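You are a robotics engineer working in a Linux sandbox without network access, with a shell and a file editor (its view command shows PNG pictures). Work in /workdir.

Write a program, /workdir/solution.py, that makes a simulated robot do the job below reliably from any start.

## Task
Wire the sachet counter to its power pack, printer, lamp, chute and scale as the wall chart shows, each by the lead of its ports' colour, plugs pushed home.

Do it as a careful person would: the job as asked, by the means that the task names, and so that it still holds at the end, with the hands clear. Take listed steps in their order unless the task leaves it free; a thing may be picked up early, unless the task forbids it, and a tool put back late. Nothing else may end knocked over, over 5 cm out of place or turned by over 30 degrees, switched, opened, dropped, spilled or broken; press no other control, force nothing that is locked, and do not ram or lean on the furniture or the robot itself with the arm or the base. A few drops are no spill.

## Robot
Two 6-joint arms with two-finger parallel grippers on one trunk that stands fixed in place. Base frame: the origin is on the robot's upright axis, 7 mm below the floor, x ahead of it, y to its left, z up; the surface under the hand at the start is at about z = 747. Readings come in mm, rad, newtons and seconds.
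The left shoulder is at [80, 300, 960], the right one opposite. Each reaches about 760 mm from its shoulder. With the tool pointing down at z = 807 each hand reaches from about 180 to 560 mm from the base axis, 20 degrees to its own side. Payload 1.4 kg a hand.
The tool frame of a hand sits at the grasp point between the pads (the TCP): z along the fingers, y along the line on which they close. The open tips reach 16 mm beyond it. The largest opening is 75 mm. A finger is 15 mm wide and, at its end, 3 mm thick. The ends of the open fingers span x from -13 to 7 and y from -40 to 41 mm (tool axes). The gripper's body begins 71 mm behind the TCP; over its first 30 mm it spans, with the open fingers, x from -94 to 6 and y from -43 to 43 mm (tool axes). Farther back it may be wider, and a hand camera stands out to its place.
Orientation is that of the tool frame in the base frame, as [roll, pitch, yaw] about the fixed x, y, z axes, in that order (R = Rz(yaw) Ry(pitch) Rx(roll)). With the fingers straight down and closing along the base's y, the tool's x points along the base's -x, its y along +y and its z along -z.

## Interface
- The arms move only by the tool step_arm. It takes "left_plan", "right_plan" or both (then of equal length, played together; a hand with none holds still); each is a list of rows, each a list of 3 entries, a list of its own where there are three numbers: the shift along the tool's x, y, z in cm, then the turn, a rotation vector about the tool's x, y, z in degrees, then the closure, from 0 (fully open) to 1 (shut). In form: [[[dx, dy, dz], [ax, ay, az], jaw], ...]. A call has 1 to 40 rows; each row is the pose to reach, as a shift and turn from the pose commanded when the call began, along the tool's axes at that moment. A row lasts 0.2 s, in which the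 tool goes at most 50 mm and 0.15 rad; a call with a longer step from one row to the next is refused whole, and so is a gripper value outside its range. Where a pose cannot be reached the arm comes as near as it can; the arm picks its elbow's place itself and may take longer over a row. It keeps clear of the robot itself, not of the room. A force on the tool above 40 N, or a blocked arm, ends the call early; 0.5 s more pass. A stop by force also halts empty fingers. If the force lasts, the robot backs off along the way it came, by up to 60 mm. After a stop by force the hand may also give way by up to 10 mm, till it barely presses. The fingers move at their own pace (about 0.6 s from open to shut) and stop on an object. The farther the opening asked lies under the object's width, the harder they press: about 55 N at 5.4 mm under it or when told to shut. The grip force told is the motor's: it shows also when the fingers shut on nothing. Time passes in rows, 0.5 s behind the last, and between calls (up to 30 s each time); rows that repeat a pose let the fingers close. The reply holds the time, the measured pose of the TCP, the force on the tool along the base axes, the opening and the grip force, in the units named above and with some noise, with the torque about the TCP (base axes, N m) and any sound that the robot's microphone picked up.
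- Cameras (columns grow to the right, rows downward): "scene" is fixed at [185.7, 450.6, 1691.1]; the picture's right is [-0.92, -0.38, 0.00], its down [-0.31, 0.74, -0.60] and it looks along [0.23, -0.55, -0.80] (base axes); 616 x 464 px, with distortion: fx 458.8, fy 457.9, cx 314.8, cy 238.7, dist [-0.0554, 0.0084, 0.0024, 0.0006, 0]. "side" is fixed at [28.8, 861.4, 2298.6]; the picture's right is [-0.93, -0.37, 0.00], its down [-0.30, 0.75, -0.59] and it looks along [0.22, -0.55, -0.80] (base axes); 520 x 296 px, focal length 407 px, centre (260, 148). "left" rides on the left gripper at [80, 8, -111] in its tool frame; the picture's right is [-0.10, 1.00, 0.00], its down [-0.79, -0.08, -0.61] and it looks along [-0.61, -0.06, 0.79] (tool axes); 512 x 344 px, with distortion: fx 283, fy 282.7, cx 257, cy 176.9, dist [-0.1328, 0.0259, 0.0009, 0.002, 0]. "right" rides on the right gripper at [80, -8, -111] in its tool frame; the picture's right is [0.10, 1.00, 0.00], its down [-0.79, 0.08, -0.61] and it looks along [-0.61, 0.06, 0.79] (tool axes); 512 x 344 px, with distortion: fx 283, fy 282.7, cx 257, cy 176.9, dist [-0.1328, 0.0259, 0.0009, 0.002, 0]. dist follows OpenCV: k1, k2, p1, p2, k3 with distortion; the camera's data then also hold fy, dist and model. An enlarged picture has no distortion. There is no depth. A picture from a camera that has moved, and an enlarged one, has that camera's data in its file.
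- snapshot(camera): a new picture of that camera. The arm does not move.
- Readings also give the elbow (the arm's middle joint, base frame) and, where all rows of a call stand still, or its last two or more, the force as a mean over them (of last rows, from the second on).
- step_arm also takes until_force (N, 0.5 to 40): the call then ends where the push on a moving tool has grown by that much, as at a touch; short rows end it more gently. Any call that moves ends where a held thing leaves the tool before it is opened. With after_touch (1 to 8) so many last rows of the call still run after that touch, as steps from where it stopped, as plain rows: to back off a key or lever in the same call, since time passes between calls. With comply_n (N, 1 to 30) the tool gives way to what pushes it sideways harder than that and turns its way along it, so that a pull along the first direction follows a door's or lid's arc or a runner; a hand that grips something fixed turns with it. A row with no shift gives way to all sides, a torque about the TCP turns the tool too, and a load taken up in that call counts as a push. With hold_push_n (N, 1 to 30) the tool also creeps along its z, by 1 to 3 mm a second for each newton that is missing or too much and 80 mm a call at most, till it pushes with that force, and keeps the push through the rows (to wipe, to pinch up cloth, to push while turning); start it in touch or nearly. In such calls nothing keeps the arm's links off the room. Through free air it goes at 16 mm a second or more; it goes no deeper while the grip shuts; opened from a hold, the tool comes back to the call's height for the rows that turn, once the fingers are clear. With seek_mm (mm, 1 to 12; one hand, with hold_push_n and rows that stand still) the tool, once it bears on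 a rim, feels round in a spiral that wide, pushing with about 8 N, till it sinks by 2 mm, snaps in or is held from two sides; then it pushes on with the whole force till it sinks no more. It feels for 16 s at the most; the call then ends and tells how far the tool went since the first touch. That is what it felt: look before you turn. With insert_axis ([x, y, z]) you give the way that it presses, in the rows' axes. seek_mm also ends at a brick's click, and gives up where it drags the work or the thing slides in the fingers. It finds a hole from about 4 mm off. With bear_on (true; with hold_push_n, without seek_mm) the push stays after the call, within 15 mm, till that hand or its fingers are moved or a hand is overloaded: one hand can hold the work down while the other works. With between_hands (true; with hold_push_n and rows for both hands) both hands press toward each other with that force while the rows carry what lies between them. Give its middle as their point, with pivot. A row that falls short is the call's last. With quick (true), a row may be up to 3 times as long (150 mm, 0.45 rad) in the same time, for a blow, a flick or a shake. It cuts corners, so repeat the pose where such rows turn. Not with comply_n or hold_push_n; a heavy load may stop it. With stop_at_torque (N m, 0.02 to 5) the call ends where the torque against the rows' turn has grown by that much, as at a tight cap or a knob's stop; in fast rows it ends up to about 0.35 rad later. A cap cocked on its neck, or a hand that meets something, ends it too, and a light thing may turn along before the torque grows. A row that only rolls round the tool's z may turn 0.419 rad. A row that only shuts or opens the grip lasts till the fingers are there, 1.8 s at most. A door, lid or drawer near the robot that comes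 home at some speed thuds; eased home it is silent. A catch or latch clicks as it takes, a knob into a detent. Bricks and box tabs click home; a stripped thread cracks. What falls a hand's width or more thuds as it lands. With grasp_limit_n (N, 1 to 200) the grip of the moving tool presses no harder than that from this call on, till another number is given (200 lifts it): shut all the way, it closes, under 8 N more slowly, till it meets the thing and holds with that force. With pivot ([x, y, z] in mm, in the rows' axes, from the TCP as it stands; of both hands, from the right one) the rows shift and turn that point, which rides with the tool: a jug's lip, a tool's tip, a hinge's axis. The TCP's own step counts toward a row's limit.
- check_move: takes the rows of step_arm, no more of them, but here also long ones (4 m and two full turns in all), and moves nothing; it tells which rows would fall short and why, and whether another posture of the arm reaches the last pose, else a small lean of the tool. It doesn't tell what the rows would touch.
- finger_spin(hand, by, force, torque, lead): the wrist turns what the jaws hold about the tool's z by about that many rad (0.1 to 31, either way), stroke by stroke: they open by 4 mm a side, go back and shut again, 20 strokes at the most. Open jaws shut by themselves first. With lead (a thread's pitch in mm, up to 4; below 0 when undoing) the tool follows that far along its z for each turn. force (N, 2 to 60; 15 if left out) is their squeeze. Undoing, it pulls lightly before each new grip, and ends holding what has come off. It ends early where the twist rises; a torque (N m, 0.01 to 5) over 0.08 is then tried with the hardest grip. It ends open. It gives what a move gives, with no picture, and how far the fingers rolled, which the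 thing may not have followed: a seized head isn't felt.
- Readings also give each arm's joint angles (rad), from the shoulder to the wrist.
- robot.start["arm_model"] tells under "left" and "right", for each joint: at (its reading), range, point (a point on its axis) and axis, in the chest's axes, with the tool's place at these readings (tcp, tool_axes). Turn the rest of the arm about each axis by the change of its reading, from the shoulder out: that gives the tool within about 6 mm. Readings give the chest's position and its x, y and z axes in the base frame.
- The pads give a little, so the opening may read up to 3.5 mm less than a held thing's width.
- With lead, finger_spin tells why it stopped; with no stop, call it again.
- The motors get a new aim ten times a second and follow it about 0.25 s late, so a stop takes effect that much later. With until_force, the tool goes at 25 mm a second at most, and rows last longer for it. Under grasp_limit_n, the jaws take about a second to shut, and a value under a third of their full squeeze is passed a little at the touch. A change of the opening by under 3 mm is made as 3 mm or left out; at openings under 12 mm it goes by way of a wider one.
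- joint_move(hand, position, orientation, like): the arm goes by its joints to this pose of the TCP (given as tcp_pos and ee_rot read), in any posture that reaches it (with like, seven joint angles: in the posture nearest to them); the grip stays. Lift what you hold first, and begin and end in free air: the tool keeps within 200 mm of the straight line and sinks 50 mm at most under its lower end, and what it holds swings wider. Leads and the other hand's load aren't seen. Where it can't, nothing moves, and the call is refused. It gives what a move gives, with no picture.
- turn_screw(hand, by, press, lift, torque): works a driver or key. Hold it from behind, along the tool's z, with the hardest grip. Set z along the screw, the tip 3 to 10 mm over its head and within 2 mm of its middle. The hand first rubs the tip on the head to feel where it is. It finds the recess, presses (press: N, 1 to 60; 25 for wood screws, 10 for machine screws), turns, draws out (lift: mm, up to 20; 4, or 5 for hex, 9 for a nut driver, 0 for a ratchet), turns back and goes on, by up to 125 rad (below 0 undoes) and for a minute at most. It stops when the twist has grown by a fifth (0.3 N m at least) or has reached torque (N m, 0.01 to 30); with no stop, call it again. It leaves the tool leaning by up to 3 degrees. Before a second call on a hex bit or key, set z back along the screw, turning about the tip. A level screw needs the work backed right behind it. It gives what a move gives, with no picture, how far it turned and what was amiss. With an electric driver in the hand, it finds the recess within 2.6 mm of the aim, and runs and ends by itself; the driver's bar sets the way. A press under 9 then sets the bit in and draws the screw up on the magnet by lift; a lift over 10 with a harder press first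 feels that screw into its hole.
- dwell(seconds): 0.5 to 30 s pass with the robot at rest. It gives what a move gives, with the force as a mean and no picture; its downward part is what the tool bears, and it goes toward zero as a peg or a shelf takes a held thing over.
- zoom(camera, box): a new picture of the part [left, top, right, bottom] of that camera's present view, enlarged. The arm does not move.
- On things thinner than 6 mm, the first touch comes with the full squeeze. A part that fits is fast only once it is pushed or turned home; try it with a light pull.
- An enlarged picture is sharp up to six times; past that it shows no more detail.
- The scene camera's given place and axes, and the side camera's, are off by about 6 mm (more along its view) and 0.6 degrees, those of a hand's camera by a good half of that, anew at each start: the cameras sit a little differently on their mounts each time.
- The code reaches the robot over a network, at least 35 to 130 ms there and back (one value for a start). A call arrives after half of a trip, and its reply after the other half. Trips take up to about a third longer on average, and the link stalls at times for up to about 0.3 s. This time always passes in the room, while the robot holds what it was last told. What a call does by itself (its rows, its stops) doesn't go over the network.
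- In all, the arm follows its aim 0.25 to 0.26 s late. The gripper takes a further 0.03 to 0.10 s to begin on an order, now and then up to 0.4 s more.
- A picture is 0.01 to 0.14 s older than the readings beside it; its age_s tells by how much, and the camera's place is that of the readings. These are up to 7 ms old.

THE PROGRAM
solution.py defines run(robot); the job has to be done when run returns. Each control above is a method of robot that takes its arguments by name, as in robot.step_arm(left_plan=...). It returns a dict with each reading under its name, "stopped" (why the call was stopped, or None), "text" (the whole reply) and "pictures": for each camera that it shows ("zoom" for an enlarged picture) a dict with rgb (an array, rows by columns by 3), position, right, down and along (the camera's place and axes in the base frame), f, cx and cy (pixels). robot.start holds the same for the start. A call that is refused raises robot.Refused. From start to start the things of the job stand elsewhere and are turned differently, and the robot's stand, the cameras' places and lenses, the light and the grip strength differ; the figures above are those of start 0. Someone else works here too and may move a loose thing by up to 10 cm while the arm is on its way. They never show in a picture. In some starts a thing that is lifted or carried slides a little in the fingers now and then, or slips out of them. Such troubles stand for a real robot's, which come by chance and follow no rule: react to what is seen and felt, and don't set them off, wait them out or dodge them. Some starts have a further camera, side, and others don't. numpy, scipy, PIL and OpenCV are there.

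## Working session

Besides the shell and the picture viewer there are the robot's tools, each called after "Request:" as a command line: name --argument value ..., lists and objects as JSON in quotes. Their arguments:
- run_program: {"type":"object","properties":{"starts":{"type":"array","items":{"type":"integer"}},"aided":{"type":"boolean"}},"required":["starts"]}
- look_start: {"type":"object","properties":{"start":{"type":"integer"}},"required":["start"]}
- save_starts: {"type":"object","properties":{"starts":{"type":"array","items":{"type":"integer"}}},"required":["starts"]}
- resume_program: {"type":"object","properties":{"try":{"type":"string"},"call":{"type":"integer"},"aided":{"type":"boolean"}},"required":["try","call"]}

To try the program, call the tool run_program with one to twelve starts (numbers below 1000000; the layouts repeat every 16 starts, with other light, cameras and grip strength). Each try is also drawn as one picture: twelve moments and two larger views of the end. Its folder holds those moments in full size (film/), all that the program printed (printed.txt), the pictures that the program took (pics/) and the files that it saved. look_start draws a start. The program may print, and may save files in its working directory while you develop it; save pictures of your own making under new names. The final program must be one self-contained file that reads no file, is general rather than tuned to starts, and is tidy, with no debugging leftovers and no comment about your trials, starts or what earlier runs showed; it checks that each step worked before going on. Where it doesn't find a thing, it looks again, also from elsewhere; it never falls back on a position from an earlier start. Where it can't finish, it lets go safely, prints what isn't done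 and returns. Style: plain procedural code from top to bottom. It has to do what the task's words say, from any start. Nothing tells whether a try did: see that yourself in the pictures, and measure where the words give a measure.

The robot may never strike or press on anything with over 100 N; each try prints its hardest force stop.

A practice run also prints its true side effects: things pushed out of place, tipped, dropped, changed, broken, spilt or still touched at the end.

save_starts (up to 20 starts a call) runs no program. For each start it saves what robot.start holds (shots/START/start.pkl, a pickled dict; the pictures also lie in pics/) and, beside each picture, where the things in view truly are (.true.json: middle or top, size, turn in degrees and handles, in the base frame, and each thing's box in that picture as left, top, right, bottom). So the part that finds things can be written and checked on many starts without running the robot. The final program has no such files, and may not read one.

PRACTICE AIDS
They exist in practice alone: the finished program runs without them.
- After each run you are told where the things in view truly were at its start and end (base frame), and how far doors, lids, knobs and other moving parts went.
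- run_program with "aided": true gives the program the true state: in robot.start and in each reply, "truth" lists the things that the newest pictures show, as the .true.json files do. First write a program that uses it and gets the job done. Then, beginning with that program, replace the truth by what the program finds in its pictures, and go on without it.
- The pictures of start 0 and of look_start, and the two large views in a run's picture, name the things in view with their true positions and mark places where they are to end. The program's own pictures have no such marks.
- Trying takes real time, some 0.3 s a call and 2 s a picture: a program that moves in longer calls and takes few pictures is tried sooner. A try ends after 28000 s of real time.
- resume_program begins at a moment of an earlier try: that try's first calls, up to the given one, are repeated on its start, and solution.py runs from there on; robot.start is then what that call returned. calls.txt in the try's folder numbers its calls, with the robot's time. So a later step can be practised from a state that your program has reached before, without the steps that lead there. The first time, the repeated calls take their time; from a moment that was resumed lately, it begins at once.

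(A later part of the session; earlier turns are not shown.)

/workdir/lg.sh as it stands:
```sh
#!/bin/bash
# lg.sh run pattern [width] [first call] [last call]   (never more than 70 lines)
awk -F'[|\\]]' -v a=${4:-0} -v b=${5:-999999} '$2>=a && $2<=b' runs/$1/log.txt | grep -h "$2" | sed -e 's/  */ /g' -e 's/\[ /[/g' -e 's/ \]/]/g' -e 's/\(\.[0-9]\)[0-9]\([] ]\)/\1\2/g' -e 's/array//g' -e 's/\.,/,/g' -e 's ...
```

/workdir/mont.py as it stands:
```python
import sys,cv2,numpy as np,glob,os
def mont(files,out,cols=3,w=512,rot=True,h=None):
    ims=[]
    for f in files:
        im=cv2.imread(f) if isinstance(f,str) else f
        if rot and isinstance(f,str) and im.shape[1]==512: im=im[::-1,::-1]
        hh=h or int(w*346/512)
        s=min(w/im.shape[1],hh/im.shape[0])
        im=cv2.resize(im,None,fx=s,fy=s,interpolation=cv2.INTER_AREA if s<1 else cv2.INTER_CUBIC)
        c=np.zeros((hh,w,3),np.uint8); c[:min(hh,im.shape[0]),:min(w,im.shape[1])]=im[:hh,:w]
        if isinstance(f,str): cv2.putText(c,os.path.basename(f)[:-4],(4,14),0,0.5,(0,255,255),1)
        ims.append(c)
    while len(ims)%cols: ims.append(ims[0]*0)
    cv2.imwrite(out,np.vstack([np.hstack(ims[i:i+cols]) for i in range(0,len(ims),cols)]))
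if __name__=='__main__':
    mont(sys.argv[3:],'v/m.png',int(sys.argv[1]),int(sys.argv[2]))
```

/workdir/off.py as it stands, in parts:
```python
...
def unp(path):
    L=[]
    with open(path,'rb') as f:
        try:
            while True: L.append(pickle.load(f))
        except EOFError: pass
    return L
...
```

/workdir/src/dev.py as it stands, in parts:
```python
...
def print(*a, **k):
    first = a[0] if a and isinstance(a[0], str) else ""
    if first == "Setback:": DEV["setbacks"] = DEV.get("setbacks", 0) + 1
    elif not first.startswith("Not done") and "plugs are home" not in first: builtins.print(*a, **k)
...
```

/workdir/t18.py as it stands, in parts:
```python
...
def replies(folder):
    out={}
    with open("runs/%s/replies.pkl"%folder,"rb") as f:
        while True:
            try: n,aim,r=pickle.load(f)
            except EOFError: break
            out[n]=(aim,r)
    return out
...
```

```bash
cd /workdir && ./lg.sh 022_start4 "MOVE\|TROUBLE" 110
```

```text
[101] MOVE left black 5 behind 0 [([-129, 313, 30.])] grip [0.7 0. -0.7] 74
[155] MOVE left black 0 behind 0 [([-203, -45, -100.])] grip [0.7 0. -0.7] 0
[205] MOVE right red 8 behind 0 [([-48, -245, -80.]), ([-110, -285, -60.])] grip [-0. 0.4 -0.9] 98
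[239] MOVE right red 8 behind 0 [([-110, -290, -60.])] grip [0.7 0. -0.7] 0
[289] MOVE left red 3 behind 180.0 [([-96, -64, 73.]), ([-200, -191, 60.])] grip [-0. 0. -1.] 47
[325] MOVE left red 3 behind 75.0 [([-143, -90, 16.]), ([-168, -175, 60.])] grip [-0. 0. -1.] 33
[362] MOVE left red 3 behind 0 [([-139, -103, 15.])] grip [0.7 0. -0.7] 0
[410] MOVE right blue 9 behind 0 [([-36, -161, -95.]), ([-130, -360, -80.])] grip [-0.3 0.4 -0.9] 57
[446] MOVE right blue 9 behind 0 [([-132, -368, -75.])] grip [0.7 0. -0.7] 0
[496] MOVE left white 6 behind 0 [([-106, 224, -60.])] grip [0.7 0. -0.7] 42
[499] TROUBLE the white lead has moved
[521] MOVE left white 6 behind 0 [([-108, 224, -55.])] grip [0.7 0. -0.7] 14
[526] TROUBLE the white lead has moved
[548] MOVE left white 6 behind 0 [([-108, 224, -55.])] grip [0.7 0. -0.7] 28
[553] TROUBLE the white lead has moved
[575] MOVE left white 6 behind 0 [([-108, 224, -55.]), ([-110, 190, -60.])] grip [0. 0.2 -1.] 29
[580] TROUBLE the white lead has moved
[602] MOVE left white 6 behind 0 [([-108, 223, -55.])] grip [0.7 0. -0.7] 42
[607] TROUBLE the white lead has moved
[629] MOVE left white 6 behind 0 [([-108, 224, -60.]), ([-110, 165, -60.])] grip [0. 0.2 -1.] 52
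[634] TROUBLE the white lead has moved
[656] MOVE left white 6 behind 0 [([-108, 223, -55.])] grip [0.7 0. -0.7] 56
[661] TROUBLE the white lead has moved
[683] MOVE left blue 4 behind 105.0 [([-94, -109, 83.]), ([-182, -226, 60.])] grip [-0. -0.4 -0.9] 63
[721] MOVE right blue 4 behind 0 [([-122, -131, 45.])] grip [0.7 0. -0.7] 6
[742] TROUBLE the blue plug sits askew in the fingers
[766] MOVE right blue 4 behind 0 [([-61, -96, 25.])] grip [0.7 0. -0.7] 4
[816] MOVE right yellow 2 behind 0 [([-234, 122, 80.])] grip [0.7 0. -0.7] 110
[866] MOVE right yellow 7 behind 0 [([-292, -282, -90.]), ([-210, -210, -80.])] grip [0. 0. -1.] 18
[883] TROUBLE the right arm did not get through
[908] MOVE right yellow 7 behind 0 [([-218, -209, -55.]), ([-210, -135, -100.])] grip [-0. 0. -1.] 17
[945] MOVE left yellow 7 behind 0 [([-218, -149, -45.]), ([-190, -60, -120.])] grip [0. 0. -1.] 18
[984] MOVE right yellow 7 behind 0 [([-231, -65, -60.]), ([-190, 15, 120.])] grip [0. 0. -1.] 19
[1004] TROUBLE no clear way for the right arm
[1028] MOVE left yellow 7 behind 45.0 [([-259, -23, -72.]), ([-208, 4, -120.])] grip [0. 0. -1.] 32
[1065] MOVE right yellow 7 behind 0 [([-219, -42, -60.]), ([-230, 40, 120.])] grip [0. 0. -1.] 33
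[1103] MOVE left yellow 7 behind 0 [([-189, -73, -5.]), ([-230, -85, -120.])] grip [0. 0. -1.] 29
[1137] MOVE left yellow 7 behind 0 [([-252, -74, -55.]), ([-130, 40, 80.])] grip [0. 0. -1.] 37
[1178] MOVE left yellow 7 behind 0 [([-126, 31, 80.]), ([-150, -10, -80.])] grip [0. 0. -1.] 43
[1214] MOVE left yellow 7 behind 0 [([-163, 3, -20.]), ([-230, -160, -120.])] grip [0. 0. -1.] 30
[1251] MOVE left yellow 7 behind 0 [([-234, -157, -55.]), ([-230, -210, -120.])] grip [0. 0. -1.] 41
[1290] MOVE left yellow 7 behind 0 [([-238, -198, -60.])] grip [0.7 0. -0.7] 37
[1344] MOVE left white 6 behind 0 [([-108, 223, -55.]), ([-130, 65, -20.])] grip [0. 0.2 -1.] 112
[1349] TROUBLE the white lead has moved
[1371] MOVE left white 6 behind 0 [([-108, 223, -60.])] grip [0.7 0. -0.7] 70
[1376] TROUBLE the white lead has moved
[1398] MOVE left white 6 behind 105.0 [([-58, 129, 94.]), ([-162, 124, 60.])] grip [0. -0.4 -0.9] 71
[1410] TROUBLE the fingers do not hold the white lead
[1432] MOVE left white 6 behind 0 [([-108, 223, -60.]), ([-230, 90, -100.])] grip [0. 0.2 -1.] 82
[1437] TROUBLE the white lead has moved
```

```bash
cd /workdir && for s in 0 1 2 3 4 5; do grep -h TROUBLE runs/022_start$s/log.txt | sed 's/.*TROUBLE//' ; done | sort | uniq -c | sort -rn
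```

```text
     34  no lead can be taken as it lies
     13  the white lead has moved
      8  the red lead has moved
      8  the fingers do not hold the white lead
      7  another lead is in the way of the red one
      4  the right arm did not get through
      4  the fingers do not hold the red lead
      3  no clear way for the right arm
      1  the yellow plug sits askew in the fingers
      1  the red plug sits askew in the fingers
      1  the left arm did not get through
      1  the blue plug sits askew in the fingers
      1  no room to take the red lead
      1  another lead is in the way of the blue one
```

```bash
cd /workdir && cat t22.py && cat mp.py && cat off.py && cat t26.py && ls runs/022_start4 && ls runs/022_start4/pics | head -3
```

```text
# show the close "again" views with their clouds
exec(open('off.py').read())
ims=[]
for a in sys.argv[1:]:
    r,ns=a.split(':'); L={s[0]:s for s in shots(r)}
    for n in map(int,ns.split(',')):
        v=load(L[n]); layers,clouds=make_map([v])
        for c in COLOURS: find_plugs(layers,c)
        A,B=dev_map_image([v],clouds)
        m=B.sum(2)>0; ys,xs=np.nonzero(m); cy,cx=int(ys.mean()),int(xs.mean())
        A,B=[np.pad(i,((110,110),(110,110),(0,0)))[cy+20:cy+200,cx:cx+220] for i in (A,B)]
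        im=cv2.resize(v['image'].astype(np.uint8)[::-1,::-1],(268,180),interpolation=cv2.INTER_AREA)
        ims.append(np.hstack([im,A,B])[:,:,::-1])
while len(ims)%2: ims.append(ims[0]*0)
cv2.imwrite('v/m.png',np.vstack([np.hstack(ims[i:i+2]) for i in range(0,len(ims),2)]))
# mp.py run:n,n,...  -> maps (photo + clouds), cropped
import sys,cv2,numpy as np,glob,os
if os.path.exists('v/m.png'): os.remove('v/m.png')
ims=[]; both=os.environ.get('B','1')=='1'; sc=float(os.environ.get('SC','0.8'))
for a in sys.argv[1:]:
    r,ns=a.split(':'); fs=sorted(glob.glob(f'runs/{r}/dbg/*_map.jpg')); ids=[int(os.path.basename(f)[:4]) for f in fs]
    pick=[]
    for part in ns.split(','):
        if '-' in part: lo,hi=map(int,part.split('-')); pick+=[i for i,n in enumerate(ids) if lo<=n<=hi]
        else: pick.append(int(np.argmin(np.abs(np.array(ids)-int(part)))))
    for i in pick:
        im=cv2.imread(fs[i]); A,B=im[:,130:1010].copy(),im[:,1210:2090]
        cv2.putText(A,'%s:%d'%(r.split('start')[1],ids[i]),(4,300),0,0.7,(0,255,255),2)
        ims+=[A,B] if both else [A]
while len(ims)%2: ims.append(ims[0]*0)
cv2.imwrite('v/m.png',cv2.resize(np.vstack([np.hstack(ims[i:i+2]) for i in range(0,len(ims),2)]),None,fx=sc,fy=sc,interpolation=cv2.INTER_AREA))
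# offline helpers
import glob,pickle,sys,os
os.environ["OMP_NUM_THREADS"]=os.environ["OPENBLAS_NUM_THREADS"]="1"
if os.path.exists("/workdir/v/m.png"): os.remove("/workdir/v/m.png")
for f in sorted(glob.glob('/workdir/src/[a-g]_*.py'))+['/workdir/src/dev.py']: exec(open(f).read())
from mont import mont
QUIET=[False]
def dev_print(*a):
    if not QUIET[0]: print(*[round(float(x),2) if isinstance(x,(float,np.floating)) else x for x in a])
def dev_save(*a): pass
def unp(path):
    L=[]
    with open(path,'rb') as f:
        try:
            while True: L.append(pickle.load(f))
        except EOFError: pass
    return L
def shots(folder):
    L=unp(f'/workdir/runs/{folder}/shots.pkl'); files=sorted(glob.glob(f'/workdir/runs/{folder}/pics/*_zoom.png'),key=lambda f:int(os.path.basename(f).split('_')[0]))
    return [(*l,f) for l,f in zip(L,files[-len(L):])]
def load(shot):
    n,hand,pic,st,f=shot
    S.clear(); S['plugged']=[]; S['edge']=np.array([0,0,999.]); S.update(st); pic=dict(pic); pic['rgb']=cv2.imread(f)[:,:,::-1]
    v=make_view(hand,pic); v['n']=n; v['file']=f
    return v
# planner on given surveys: run:n
from t20 import *
for a in sys.argv[1:]:
    folder,ns=a.split(':'); svs=surveys(folder)
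    views=[load(s) for s in svs[0]]; QUIET[0]=True; find_edge(views); plan_spots(); keep={k:S[k] for k in ("edge","spots","handy")}
    for n in map(int,ns.split(',')):
        sv=min(svs,key=lambda s:abs(s[-1][0]-n)); views=[load(s) for s in sv]; S.update(keep); QUIET[0]=True
        L,C=make_map(views); ends=[e for c in COLOURS for e in loose_ends(c,L,C)]; QUIET[0]=os.environ.get('V')!='1'; t=time.time()
        move=next_move(ends,L,C); QUIET[0]=False; print(a,n,round(time.time()-t,1),end=' '); dev_move(views,C,ends,move); DEV.setdefault('ims',[]).append(DEV['map'][:,130:1010,::-1])
ims=DEV['ims']+[DEV['ims'][0]*0]
cv2.imwrite('v/m.png',cv2.resize(np.vstack([np.hstack(ims[i:i+2]) for i in range(0,len(ims)-1,2)]),None,fx=0.8,fy=0.8,interpolation=cv2.INTER_AREA))
calls.txt
dbg
film
film.png
lens.pkl
log.txt
pics
printed.txt
replies.pkl
shots.pkl
solution.py
000_left.json
000_left.png
000_right.json
```

```bash
cd /workdir && for s in 0 1 3 5; do echo "== $s"; N=75 ./lg.sh 022_start$s "MOVE\|TROUBLE" 110 | grep -v "no lead can be" | sed -e 's/ grip.*\]//' -e 's/[()]//g' -e 's/\.\]/]/g' -e 's/MOVE //' -e 's/behind //' | cut -c1-70 | head -50 ; done > /tmp/o.txt; sed -n 1,50p /tmp/o.txt; python3 t22.py 022_start4:499,526
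```

```text
== 0
[102] right red 8 45.0 [[-34, -265, -70], [-124, -206, -40]] 64
[137] right red 8 0 [[-105, -249, -50]] 0
[186] right red 3 0 [[-55, 103, 70]] 2
[237] right blue 9 0 [[-122, -300, -60]] 70
[290] right blue 4 0 [[-159, -29, 80], [-150, -35, 60]] 30
[327] right blue 4 0 [[-154, -36, 70], [-150, -135, 80]] 55
[364] right blue 4 90.0 [[-195, -211, 67], [-174, -324, 100]] 63
[399] right blue 4 0 [[-183, -237, 65], [-130, -410, -80]] 37
[439] right blue 4 0 [[-131, -412, -80]] 0
[490] left white 6 45.0 [[-112, 234, 110], [-144, 136, 40]] 85
[527] left white 6 0 [[-118, 166, 40]] 0
[577] left white 1 225.0 [[-143, 47, -99], [-169, 212, -80]] 46
[612] right white 1 0 [[-70, 172, -175], [-110, 90, -60]] 22
[616] TROUBLE the white lead has moved
[661] left white 6 0 [[-196, 191, 95], [-190, 265, 60]] 54
[671] TROUBLE the fingers do not hold the white lead
[693] left white 6 0 [[-202, 193, 105], [-90, 265, 60]] 46
[704] TROUBLE the fingers do not hold the white lead
[726] right white 6 0 [[-206, 192, 105], [-90, 40, 0]] 60
[736] TROUBLE the fingers do not hold the white lead
[759] left white 6 0 [[-210, 191, 115], [-90, 215, 60]] 75
[767] TROUBLE the fingers do not hold the white lead
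[789] right white 6 0 [[-212, 189, 115], [-90, 115, 0]] 89
[801] TROUBLE the fingers do not hold the white lead
[824] right white 6 0 [[-217, 185, 120], [-90, -10, 0]] 97
[836] TROUBLE the fingers do not hold the white lead
[859] left white 6 0 [[-220, 182, 125], [-210, 215, -80]] 108
[867] TROUBLE the fingers do not hold the white lead
[889] left black 5 0 [[-148, 248, 100], [-110, 265, 60]] 116
[926] left black 5 0 [[-113, 267, 70]] 0
[973] right black 0 0 [[-191, -16, -85], [-170, -10, -80]] 29
[1006] left black 0 0 [[-173, -7, -80]] 0
[1052] right white 1 90.0 [[-185, 100, 61], [-166, -24, 80]] 142
[1087] right yellow 2 0 [[-215, 103, 95]] 123
[1138] right yellow 7 0 [[-231, -326, -95], [-190, 40, 140]] 37
[1144] TROUBLE the right arm did not get through
[1169] right yellow 7 45.0 [[-228, -280, -95], [-196, -39, 140]] 50
[1175] TROUBLE the right arm did not get through
[1200] right yellow 7 105.0 [[-220, -222, -113], [-192, -82, -100]] 65
[1235] right yellow 7 0 [[-202, -198, -45], [-190, -10, 120]] 36
[1273] right yellow 7 0 [[-183, -21, 90]] 0
[1293] TROUBLE the yellow plug sits askew in the fingers
[1317] right yellow 7 0 [[-61, -174, 0]] 2
[1387] right white 6 0 [[-172, -277, 65], [-230, 15, -100]] 118
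[1394] TROUBLE the right arm did not get through
[1420] right white 6 0 [[-171, -278, 60], [-230, 90, -100]] 69
[1438] TROUBLE no clear way for the right arm
== 1
[98] right red 8 0 [[-30, -218, -70], [-150, -335, -80]] 70
  plug black [-137.  108.] -55 0.57
  plug black [-138.  109.] -55 0.57
  plug black [-161.  234.] -135 0.55
  plug black [-171.  167.] 115 0.55
  plug black [-164.  229.] -130 0.54
  plug black [-172.  168.] 115 0.52
  plug black [-173.  177.] 110 0.52
  plug black [-169.  159.] 120 0.51
  plug black [-160.  236.] 70 0.51
  plug white [-108.  218.] 125 0.88
  plug black [-132.  104.] -50 0.57
  plug black [-161.  233.] -135 0.55
  plug black [-161.  233.] -135 0.55
  plug black [-172.  168.] 115 0.54
  plug black [-168.  219.] -125 0.53
  plug black [-161.  233.] -135 0.52
  plug black [-171.  162.] 120 0.52
  plug black [-173.  176.] 110 0.5
  plug white [-108.  218.] 125 0.88
```

View /workdir/v/m.png

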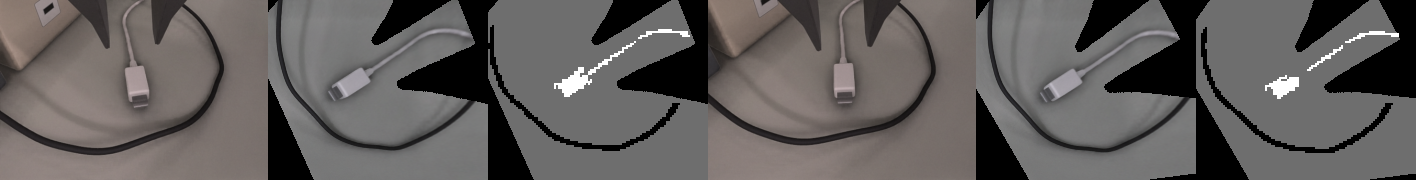

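```bash
cd /workdir && B=1 SC=0.9 python3 mp.py 022_start4:101,496,1344
```

```text
(no output)
```

View /workdir/v/m.png

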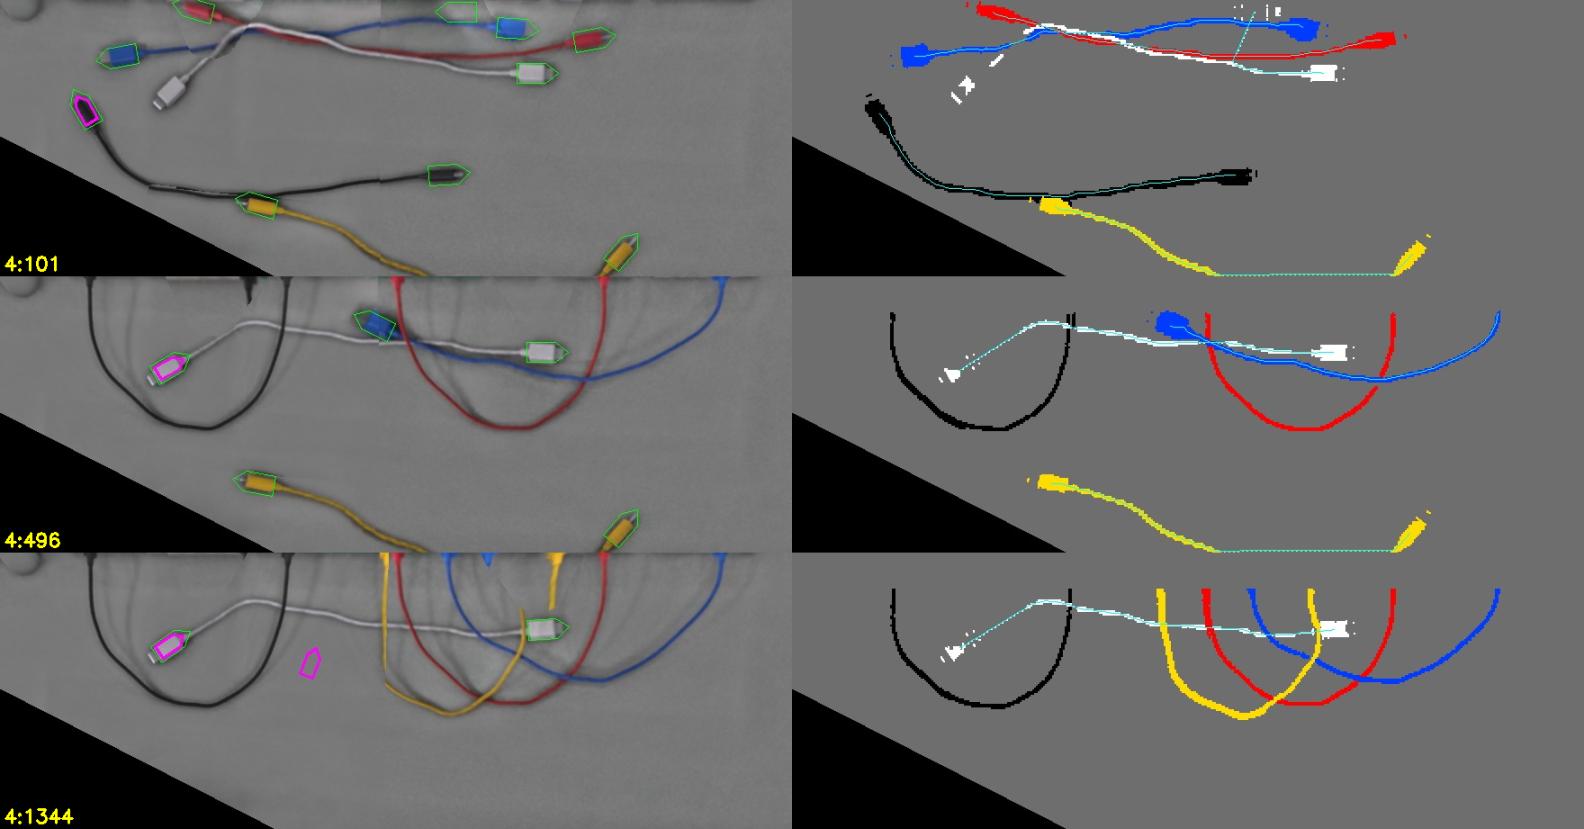

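```bash
cd /workdir && for s in 0 1 2 3 4 5; do echo $s $(stat -c %y runs/022_start$s/lens.pkl runs/022_start$s/log.txt runs/022_start$s/film.png | cut -c12-19) $(ls runs/022_start$s/pics/*.png | wc -l); done; sed -n 480,500p runs/022_start4/calls.txt | cut -c1-60 | tr '\n' ';'; du -sh runs; df -h . | tail -1
```

```text
0 04:32:41 05:03:28 00:00:00 397
1 04:32:40 04:56:45 00:00:00 377
2 04:32:54 05:04:42 00:00:00 379
3 04:32:42 05:00:38 00:00:00 391
4 04:32:55 05:02:07 00:00:00 391
5 04:32:44 05:26:42 00:00:00 368
480 551.0 s step_arm;481 551.1 s zoom;482 551.2 s zoom;483 551.3 s check_move;484 553.3 s step_arm;485 553.4 s zoom;486 553.5 s zoom;487 553.6 s check_move;488 556.6 s step_arm;489 556.6 s check_move;490 559.0 s step_arm;491 559.1 s zoom;492 559.2 s zoom;493 559.3 s check_move;494 561.2 s step_arm;495 561.3 s zoom;496 561.4 s zoom;497 564.3 s check_move;498 567.5 s step_arm;499 567.5 s zoom;500 568.6 s step_arm;2.7G	runs
/dev/vda        252G  4.6G   77G   6% /
```

```bash
cd /workdir && B=0 SC=0.75 python3 mp.py 022_start0:100-700,889,1052-1420
```

```text
(no output)
```

View /workdir/v/m.png

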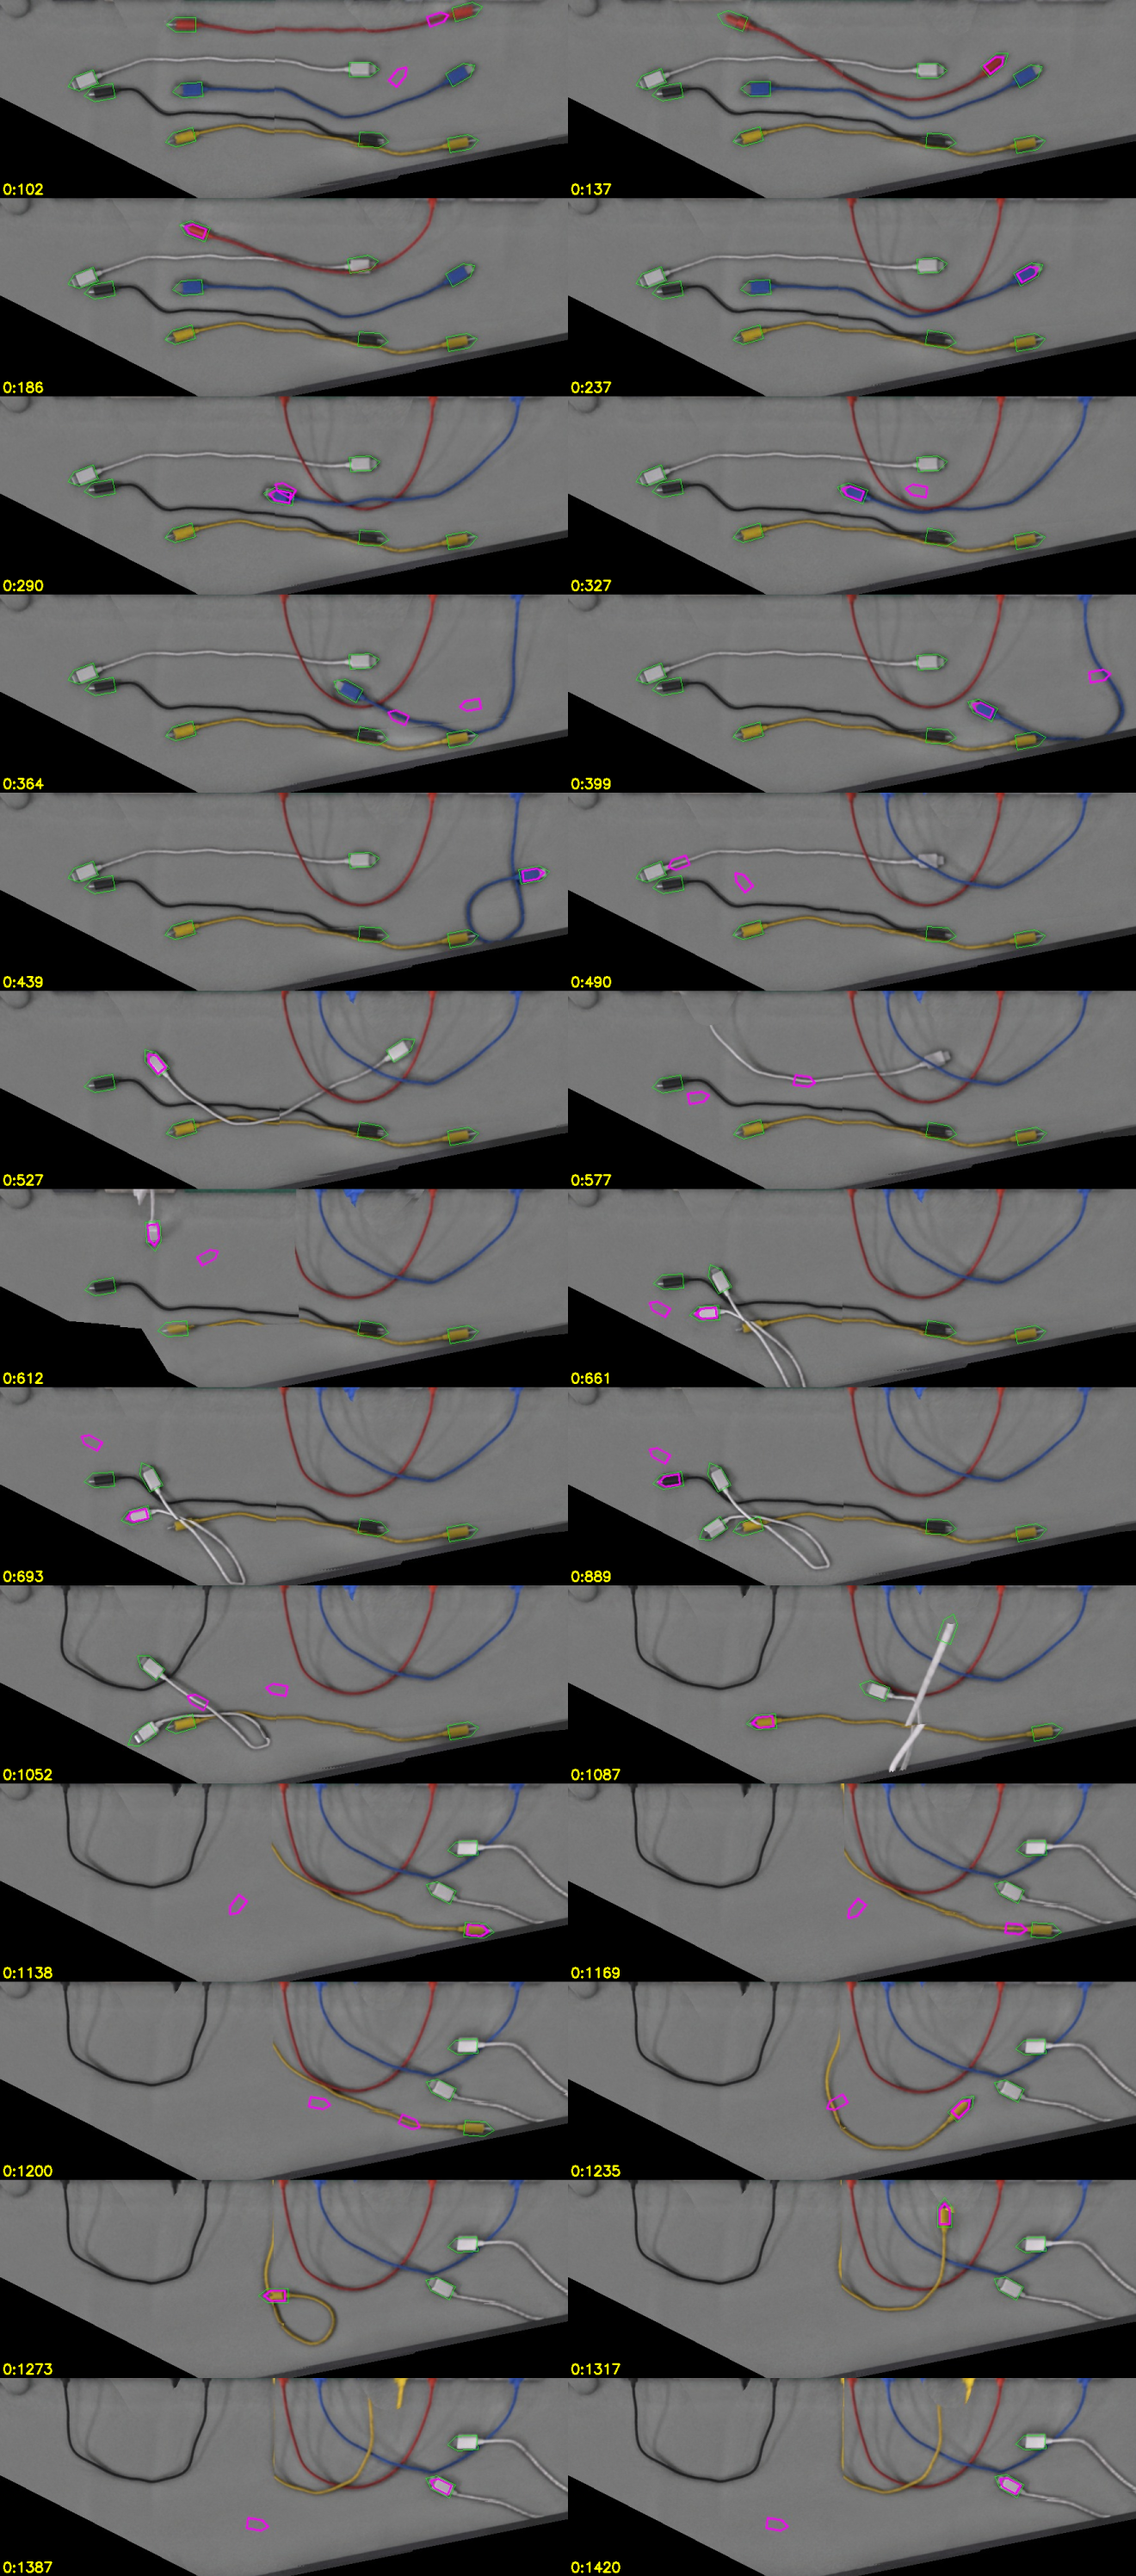

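```bash
cd /workdir && cat > mv.sh <<'EOF'
#!/bin/bash
# mv.sh run [first] [last]: the moves and setbacks, short
N=200 ./lg.sh $1 "MOVE\|TROUBLE" 130 $2 $3 | sed -e 's/ grip.*\]//' -e 's/[()]//g' -e 's/\.\]/]/g' -e 's/MOVE \(.\)[a-z]*/\1/' -e 's/behind \([0-9]*\)\(\.0\)\?/b\1/' -e 's/, /,/g' -e 's/\],\[/>/' -e 's/\[\[//' -e 's/\]\]//' -e 's/TROUBLE/!/' -e 's/the //g' | awk '/!/{k=$0; sub(/^[^!]*/,"",k); if (k!=last || k !~ /no lead/) printf " %s", k; last=k; next} {last=""; printf "\n%s", $0}' | head -${N:-45}; echo
EOF
chmod +x mv.sh; ./mv.sh 022_start1; ./mv.sh 022_start5
```

```text
[98] r red 8 b0 -30,-218,-70>-150,-335,-80 70
[134] r red 8 b0 -149,-340,-80 1
[181] l red 3 b0 -70,71,60>-110,15,60 17 ! another lead is in way of red one
[208] l red 3 b60 -100,20,56>-140,13,60 29 ! another lead is in way of red one
[237] l red 3 b0 -70,71,60>-130,-35,60 34 ! another lead is in way of red one
[266] r red 3 b0 -71,71,65 35
[311] r blue 9 b0 -89,-312,-95>-110,-335,-60 57
[346] r blue 9 b0 -112,-340,-65 0
[397] r blue 4 b0 -66,-23,65>-150,-35,60 35
[433] r blue 4 b0 -150,-31,70>-130,-135,80 30 ! another lead is in way of blue one
[461] r blue 4 b0 -150,-32,70>-150,-35,60 46
[497] r blue 4 b45 -165,-76,75>-132,-149,60 53
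[533] r blue 4 b0 -112,-111,55 4
[584] r yellow 7 b0 -248,-250,-55 89
[633] r yellow 2 b0 -275,123,85 2
[683] l white 6 b0 -80,157,45 95
[730] l white 1 b195 -167,38,-106>-116,232,-100 45
[766] l white 1 b0 -93,200,155>-190,240,80 26 ! white lead has moved
[817] l black 5 b0 -174,162,70>-150,190,40 91
[855] l black 5 b0 -152,184,35 0
[904] l black 0 b0 -219,-45,-100 0 ! no lead can be taken as it lies

[98] r red 8 b45 -80,-100,-43>-132,-296,-60 84
[131] r red 8 b0 -113,-337,-65 1
[179] r red 3 b0 -72,74,75 11
[228] l white 6 b0 -89,187,85>-110,240,60 96
[263] l white 6 b0 -109,240,60 0
[320] l white 1 b195 -128,24,-85>-184,182,-80 57
[353] r white 1 b0 -101,136,180>-170,65,-100 21 ! white lead has moved
[402] r blue 9 b0 -185,-260,-150>-130,-310,-60 85
[438] r blue 9 b0 -130,-313,-70 0
[505] r blue 4 b0 -164,-29,95>-170,-60,60 23
[541] l blue 4 b0 -169,-63,85>-110,-110,60 23
[577] r blue 4 b0 -105,-102,60 3
[635] r yellow 2 b0 -270,119,115 104
[684] r yellow 7 b0 -243,-328,-105>-190,15,120 24
[723] r yellow 7 b0 -224,-2,30>-230,-35,120 20
[765] r yellow 7 b0 -232,-44,75 0 ! no lead can be taken as it lies
```

```bash
cd /workdir && B=0 SC=0.7 python3 mp.py 022_start1:98,181,397,730,766,817 022_start5:98,228,320,353,402,505,577,635
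```

```text
(no output)
```

View /workdir/v/m.png

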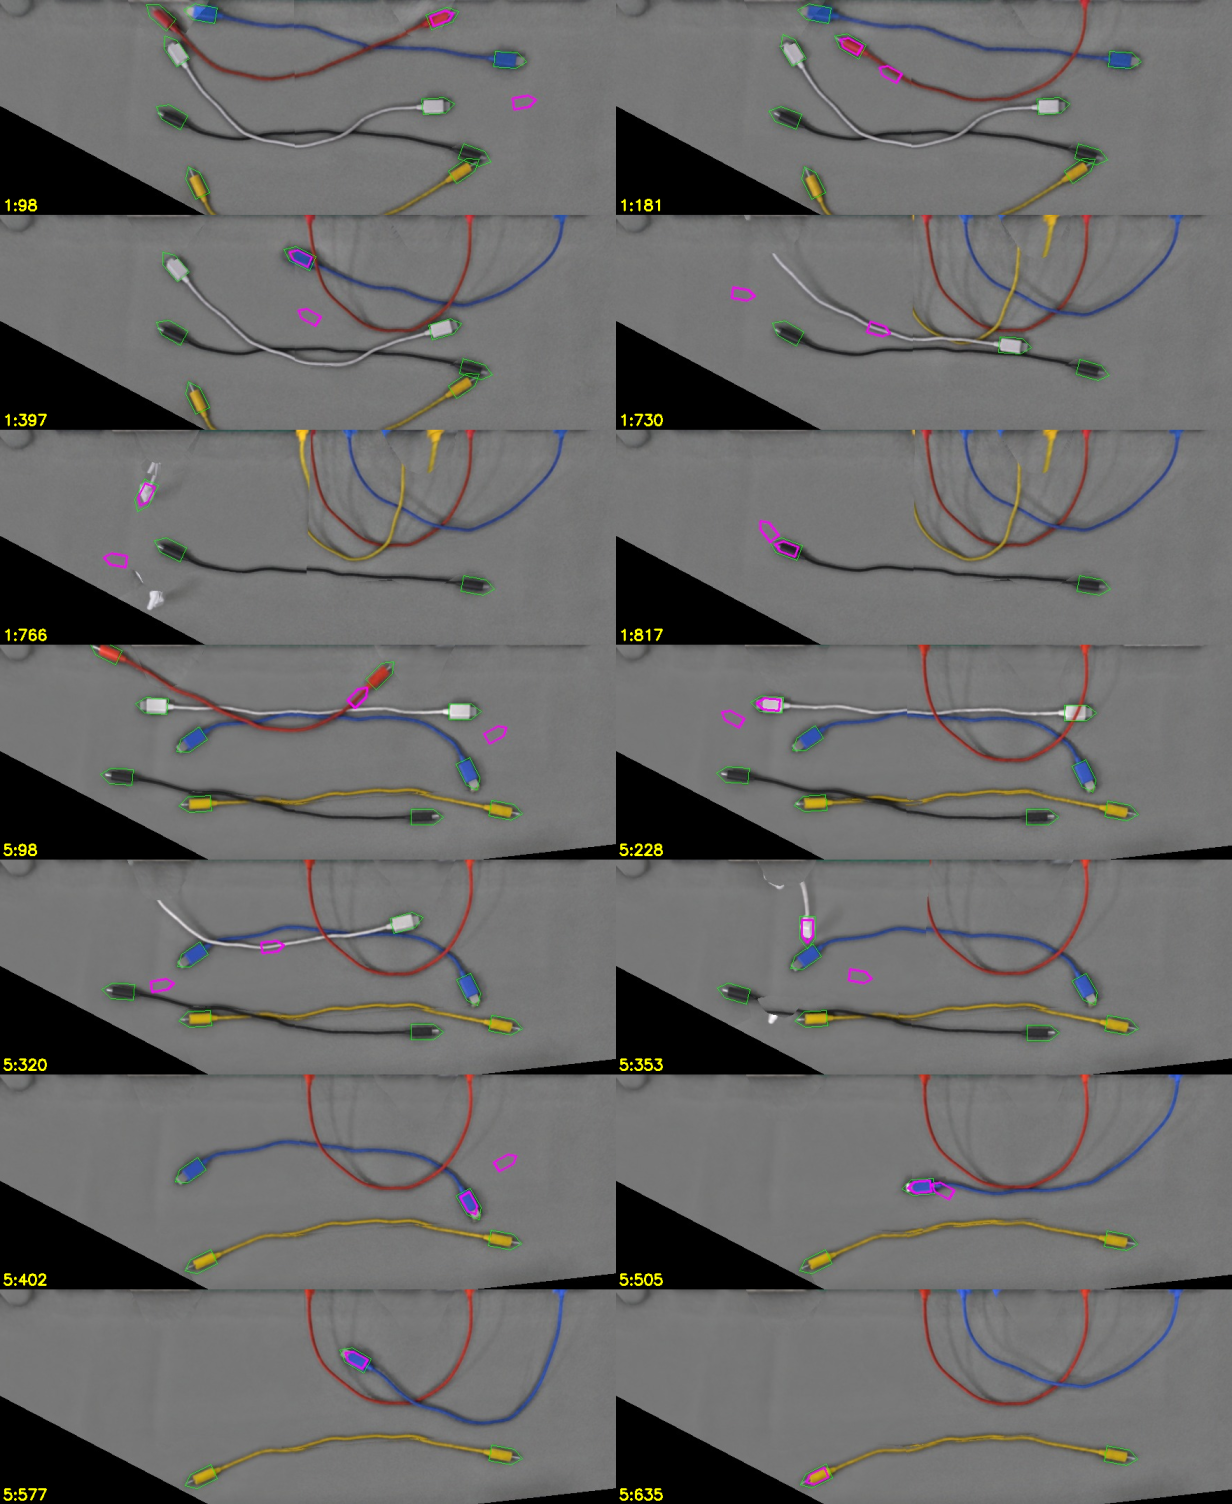

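```bash
cd /workdir && cat sh.py; ./lg.sh 022_start1 "laid\|shut\|again\|>>" 150 730 770; python3 - <<'EOF'
exec(open('off.py').read())
for r,lo,hi in (('022_start1',738,760),('022_start5',328,346),('022_start0',586,604)):
    print(r,[(n,rep['left_width']) for n,a,rep in unp(f'runs/{r}/replies.pkl') if lo<=n<=hi])
EOF
python3 sh.py 4 380 022_start1:745-757 022_start5:333-344 022_start0:591-603 022_start0:1066-1078
```

```text
exec(open('off.py').read())
files=[]
for a in sys.argv[3:]:
    r,rng=a.split(':'); L=shots(r)
    for part in rng.split(','):
        lo,hi=(part.split('-')*2)[:2]
        for s in L:
            if int(lo)<=s[0]<=int(hi):
                im=cv2.imread(s[4])[::-1,::-1].copy(); cv2.putText(im,str(s[0]),(4,22),0,0.8,(0,255,255),2); files.append(im)
mont(files,'v/m.png',int(sys.argv[1]),int(sys.argv[2]))
[736] again [-4.4 1.4 1.7] 9.75
[741] shut 2.0 -0.91
[746] laid [0.3 0.3 0.3 0.1 0.1 0.7] 2.0
[754] >> ['heard: pop']
[770] >> ['heard: thud, thud, thud, thud']
022_start1 [(738, 15.0), (739, 15.0), (740, 15.0), (741, 2.0), (742, 2.0), (744, 2.0), (745, 2.0), (746, 2.0), (747, 15.0), (748, 15.0), (750, 2.0), (754, 2.0), (758, 2.0), (760, 2.0)]
022_start5 [(328, 2.3), (329, 2.3), (331, 2.3), (332, 2.3), (333, 2.3), (334, 14.8), (335, 15.2), (337, 3.0), (341, 3.0), (345, 3.0)]
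022_start0 [(586, 15.0), (587, 2.1), (588, 1.9), (590, 1.9), (591, 1.9), (592, 1.9), (593, 14.6), (594, 14.8), (596, 2.1), (600, 2.1), (604, 2.1)]
```

View /workdir/v/m.png

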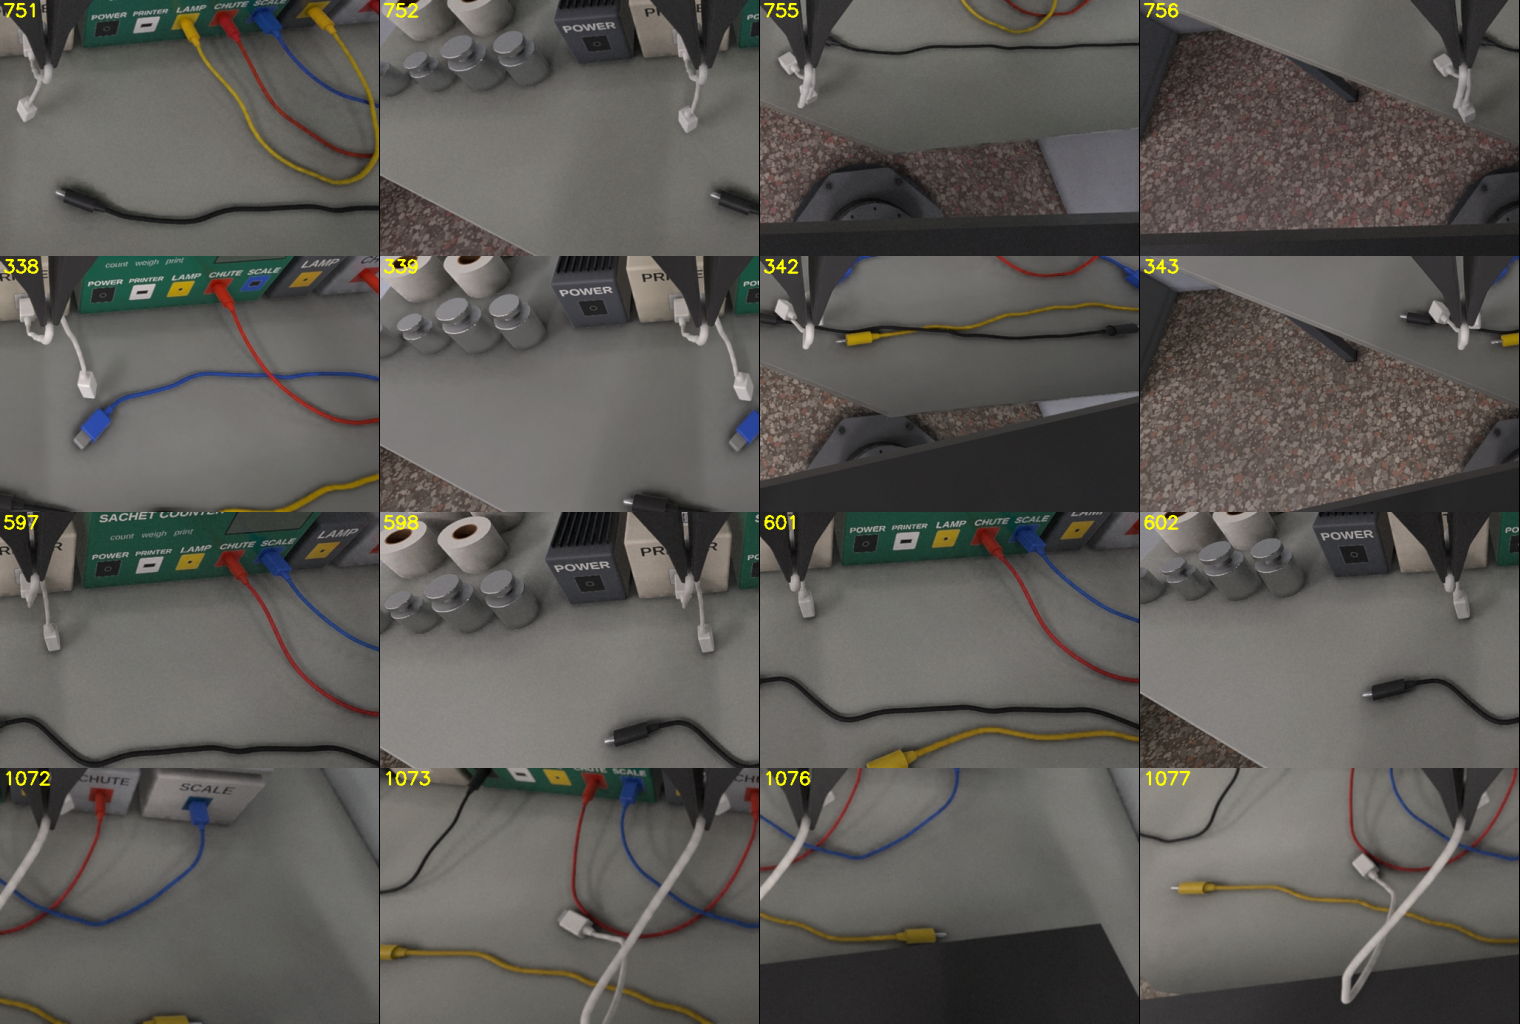

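```bash
cd /workdir && ./mv.sh 022_start2; ./mv.sh 022_start3; for s in 0 2 3 4; do ./lg.sh 022_start$s ">>" 200 | grep -v "snap'\]$" | head -8; done
```

```text
[98] r red 8 b0 -59,-218,-105>-130,-285,-60 34
[133] r red 8 b0 -134,-283,-60 0
[180] l red 3 b135 -89,-24,75>-193,-118,80 45 ! another lead is in way of red one
[205] r red 3 b180 -104,-68,79>-200,-216,60 49
[238] r red 3 b0 -100,-70,35 0 ! another lead is in way of red one
[266] r red 3 b0 -99,-68,35 14 ! another lead is in way of red one
[294] r red 3 b0 -100,-69,35 28 ! another lead is in way of red one
[322] r red 3 b45 -138,-92,31>-138,-129,80 42
[357] r red 3 b0 -109,-101,30 17
[407] l white 6 b0 -40,127,85>-150,165,60 58
[442] l white 6 b0 -150,174,65 1
[555] l white 1 b165 -99,-11,-71>-179,227,-80 57
[587] l white 1 b45 -161,109,-50>-202,109,-100 28
[623] l white 1 b0 -196,70,-70>-210,-10,-100 19
[661] l white 1 b0 -212,-8,-80 0
[715] r blue 9 b90 -132,-188,-69>-175,-207,-60 109
[751] l blue 4 b90 -110,37,82>-195,-63,60 62
[785] r blue 4 b0 -146,17,55 27
[840] r blue 9 b45 -119,-282,0>-132,-321,-60 29
[877] r blue 9 b0 -109,-361,-35 0
[935] l black 5 b45 -113,164,166>-152,251,60 64
[970] l black 5 b0 -132,291,65 2
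[1021] r black 0 b45 -125,-8,-72>-172,54,-60 39
[1057] r black 0 b0 -150,-22,-70>-210,-10,-120 25
[1094] l black 0 b0 -211,-21,-110>-230,40,-120 19
[1136] l black 0 b0 -241,15,-125>-190,240,-80 29
[1170] l black 0 b0 -245,178,-90 7
[1222] r yellow 2 b0 -243,115,65 110
[1292] r yellow 7 b0 -223,-268,-70 0

[98] l black 5 b0 -108,294,80 66
[150] l black 0 b0 -134,-57,-80 0
[197] r red 8 b45 -24,-133,-76>-158,-316,-80 74 ! fingers do not hold red lead
[228] l red 8 b90 -26,-88,-87>-199,-52,-40 56 ! fingers do not hold red lead
[258] r red 8 b135 -30,-42,-86>-178,82,-60 68 ! fingers do not hold red lead
[289] r red 8 b45 -21,-133,-75>-92,-246,-60 74 ! no room to take red lead
[317] l red 3 b0 -50,252,80>-110,215,60 84
[351] l red 3 b165 -117,74,113>-239,-97,80 71
[388] r red 8 b0 -37,-207,5 4 ! red lead has moved
[413] r red 8 b0 -36,-206,5 18 ! red lead has moved
[440] r red 8 b0 -37,-205,5 32 ! red lead has moved
[467] r red 8 b0 -36,-205,5 46 ! red lead has moved
[494] r red 8 b45 -86,-209,3>-158,-254,80 47
[532] r red 8 b0 -124,-224,45>-130,-160,60 57
[567] r red 8 b0 -136,-164,60 3
[614] r red 3 b75 -195,-19,62>-143,-134,80 47
[649] r red 3 b150 -142,-234,175>-176,-383,80 74 ! red lead has moved
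[676] r red 3 b0 -245,-435,-135>-230,-385,-80 23 ! red lead has moved
[703] r red 3 b0 -243,-436,-135>-210,15,100 44 ! red lead has moved
[732] r red 3 b0 -244,-435,-135>-110,-385,-60 54 ! red lead has moved
[761] r red 3 b90 -192,-367,-119>-174,-296,-100 52 ! fingers do not hold red lead
[795] r red 3 b0 -201,-394,40 35 ! red plug sits askew in fingers
[840] l red 3 b0 -74,-53,-80 4
[887] r blue 9 b0 -199,-283,-95>-210,-385,-80 94
[921] r blue 9 b0 -209,-381,-90 0
[971] r blue 4 b0 -187,-29,90 0
[1022] r yellow 2 b0 -267,141,95 101
[1069] r yellow 7 b0 -216,-319,-85>-190,15,120 24 ! no clear way for right arm
[1114] r yellow 7 b0 -218,-319,-90 35
[1160] l white 6 b75 -82,65,102>-180,39,20 115
[1194] l white 6 b0 -109,78,10 3
[1242] l white 1 b176 -141,19,-78>-221,213,-80 62 ! left arm did not get through
[1285] l white 1 b0 -169,41,-45 0
[604] >> ['heard: pop']
[1091] >> ['heard: thud']
[1144] >> ["right hand out of reach, approached as far as the arm can: row 2 (row 2: the arm would meet the robot's body; short by 5.0 mm and 0.0 rad)"]
[1175] >> ["right hand out of reach, approached as far as the arm can: row 4 (row 4: the arm would meet the robot's body; short by 12.0 mm and 0.017 rad)"]
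[1394] >> ["right hand out of reach, approached as far as the arm can: row 3 (row 3: the arm would meet the robot's body; short by 3.0 mm and 0.0 rad)"]
[653] >> ['heard: thud']
[1260] >> ['stopped in row 2 (left hand): the force on the tool passed its limit at 40 N (the readings are from after the stop); the commanded pose is now the measured one']
[883] >> ['stopped in row 2 (right hand): the force on the tool passed its limit at 40 N (the readings are from after the stop); the commanded pose is now the measured one']
```

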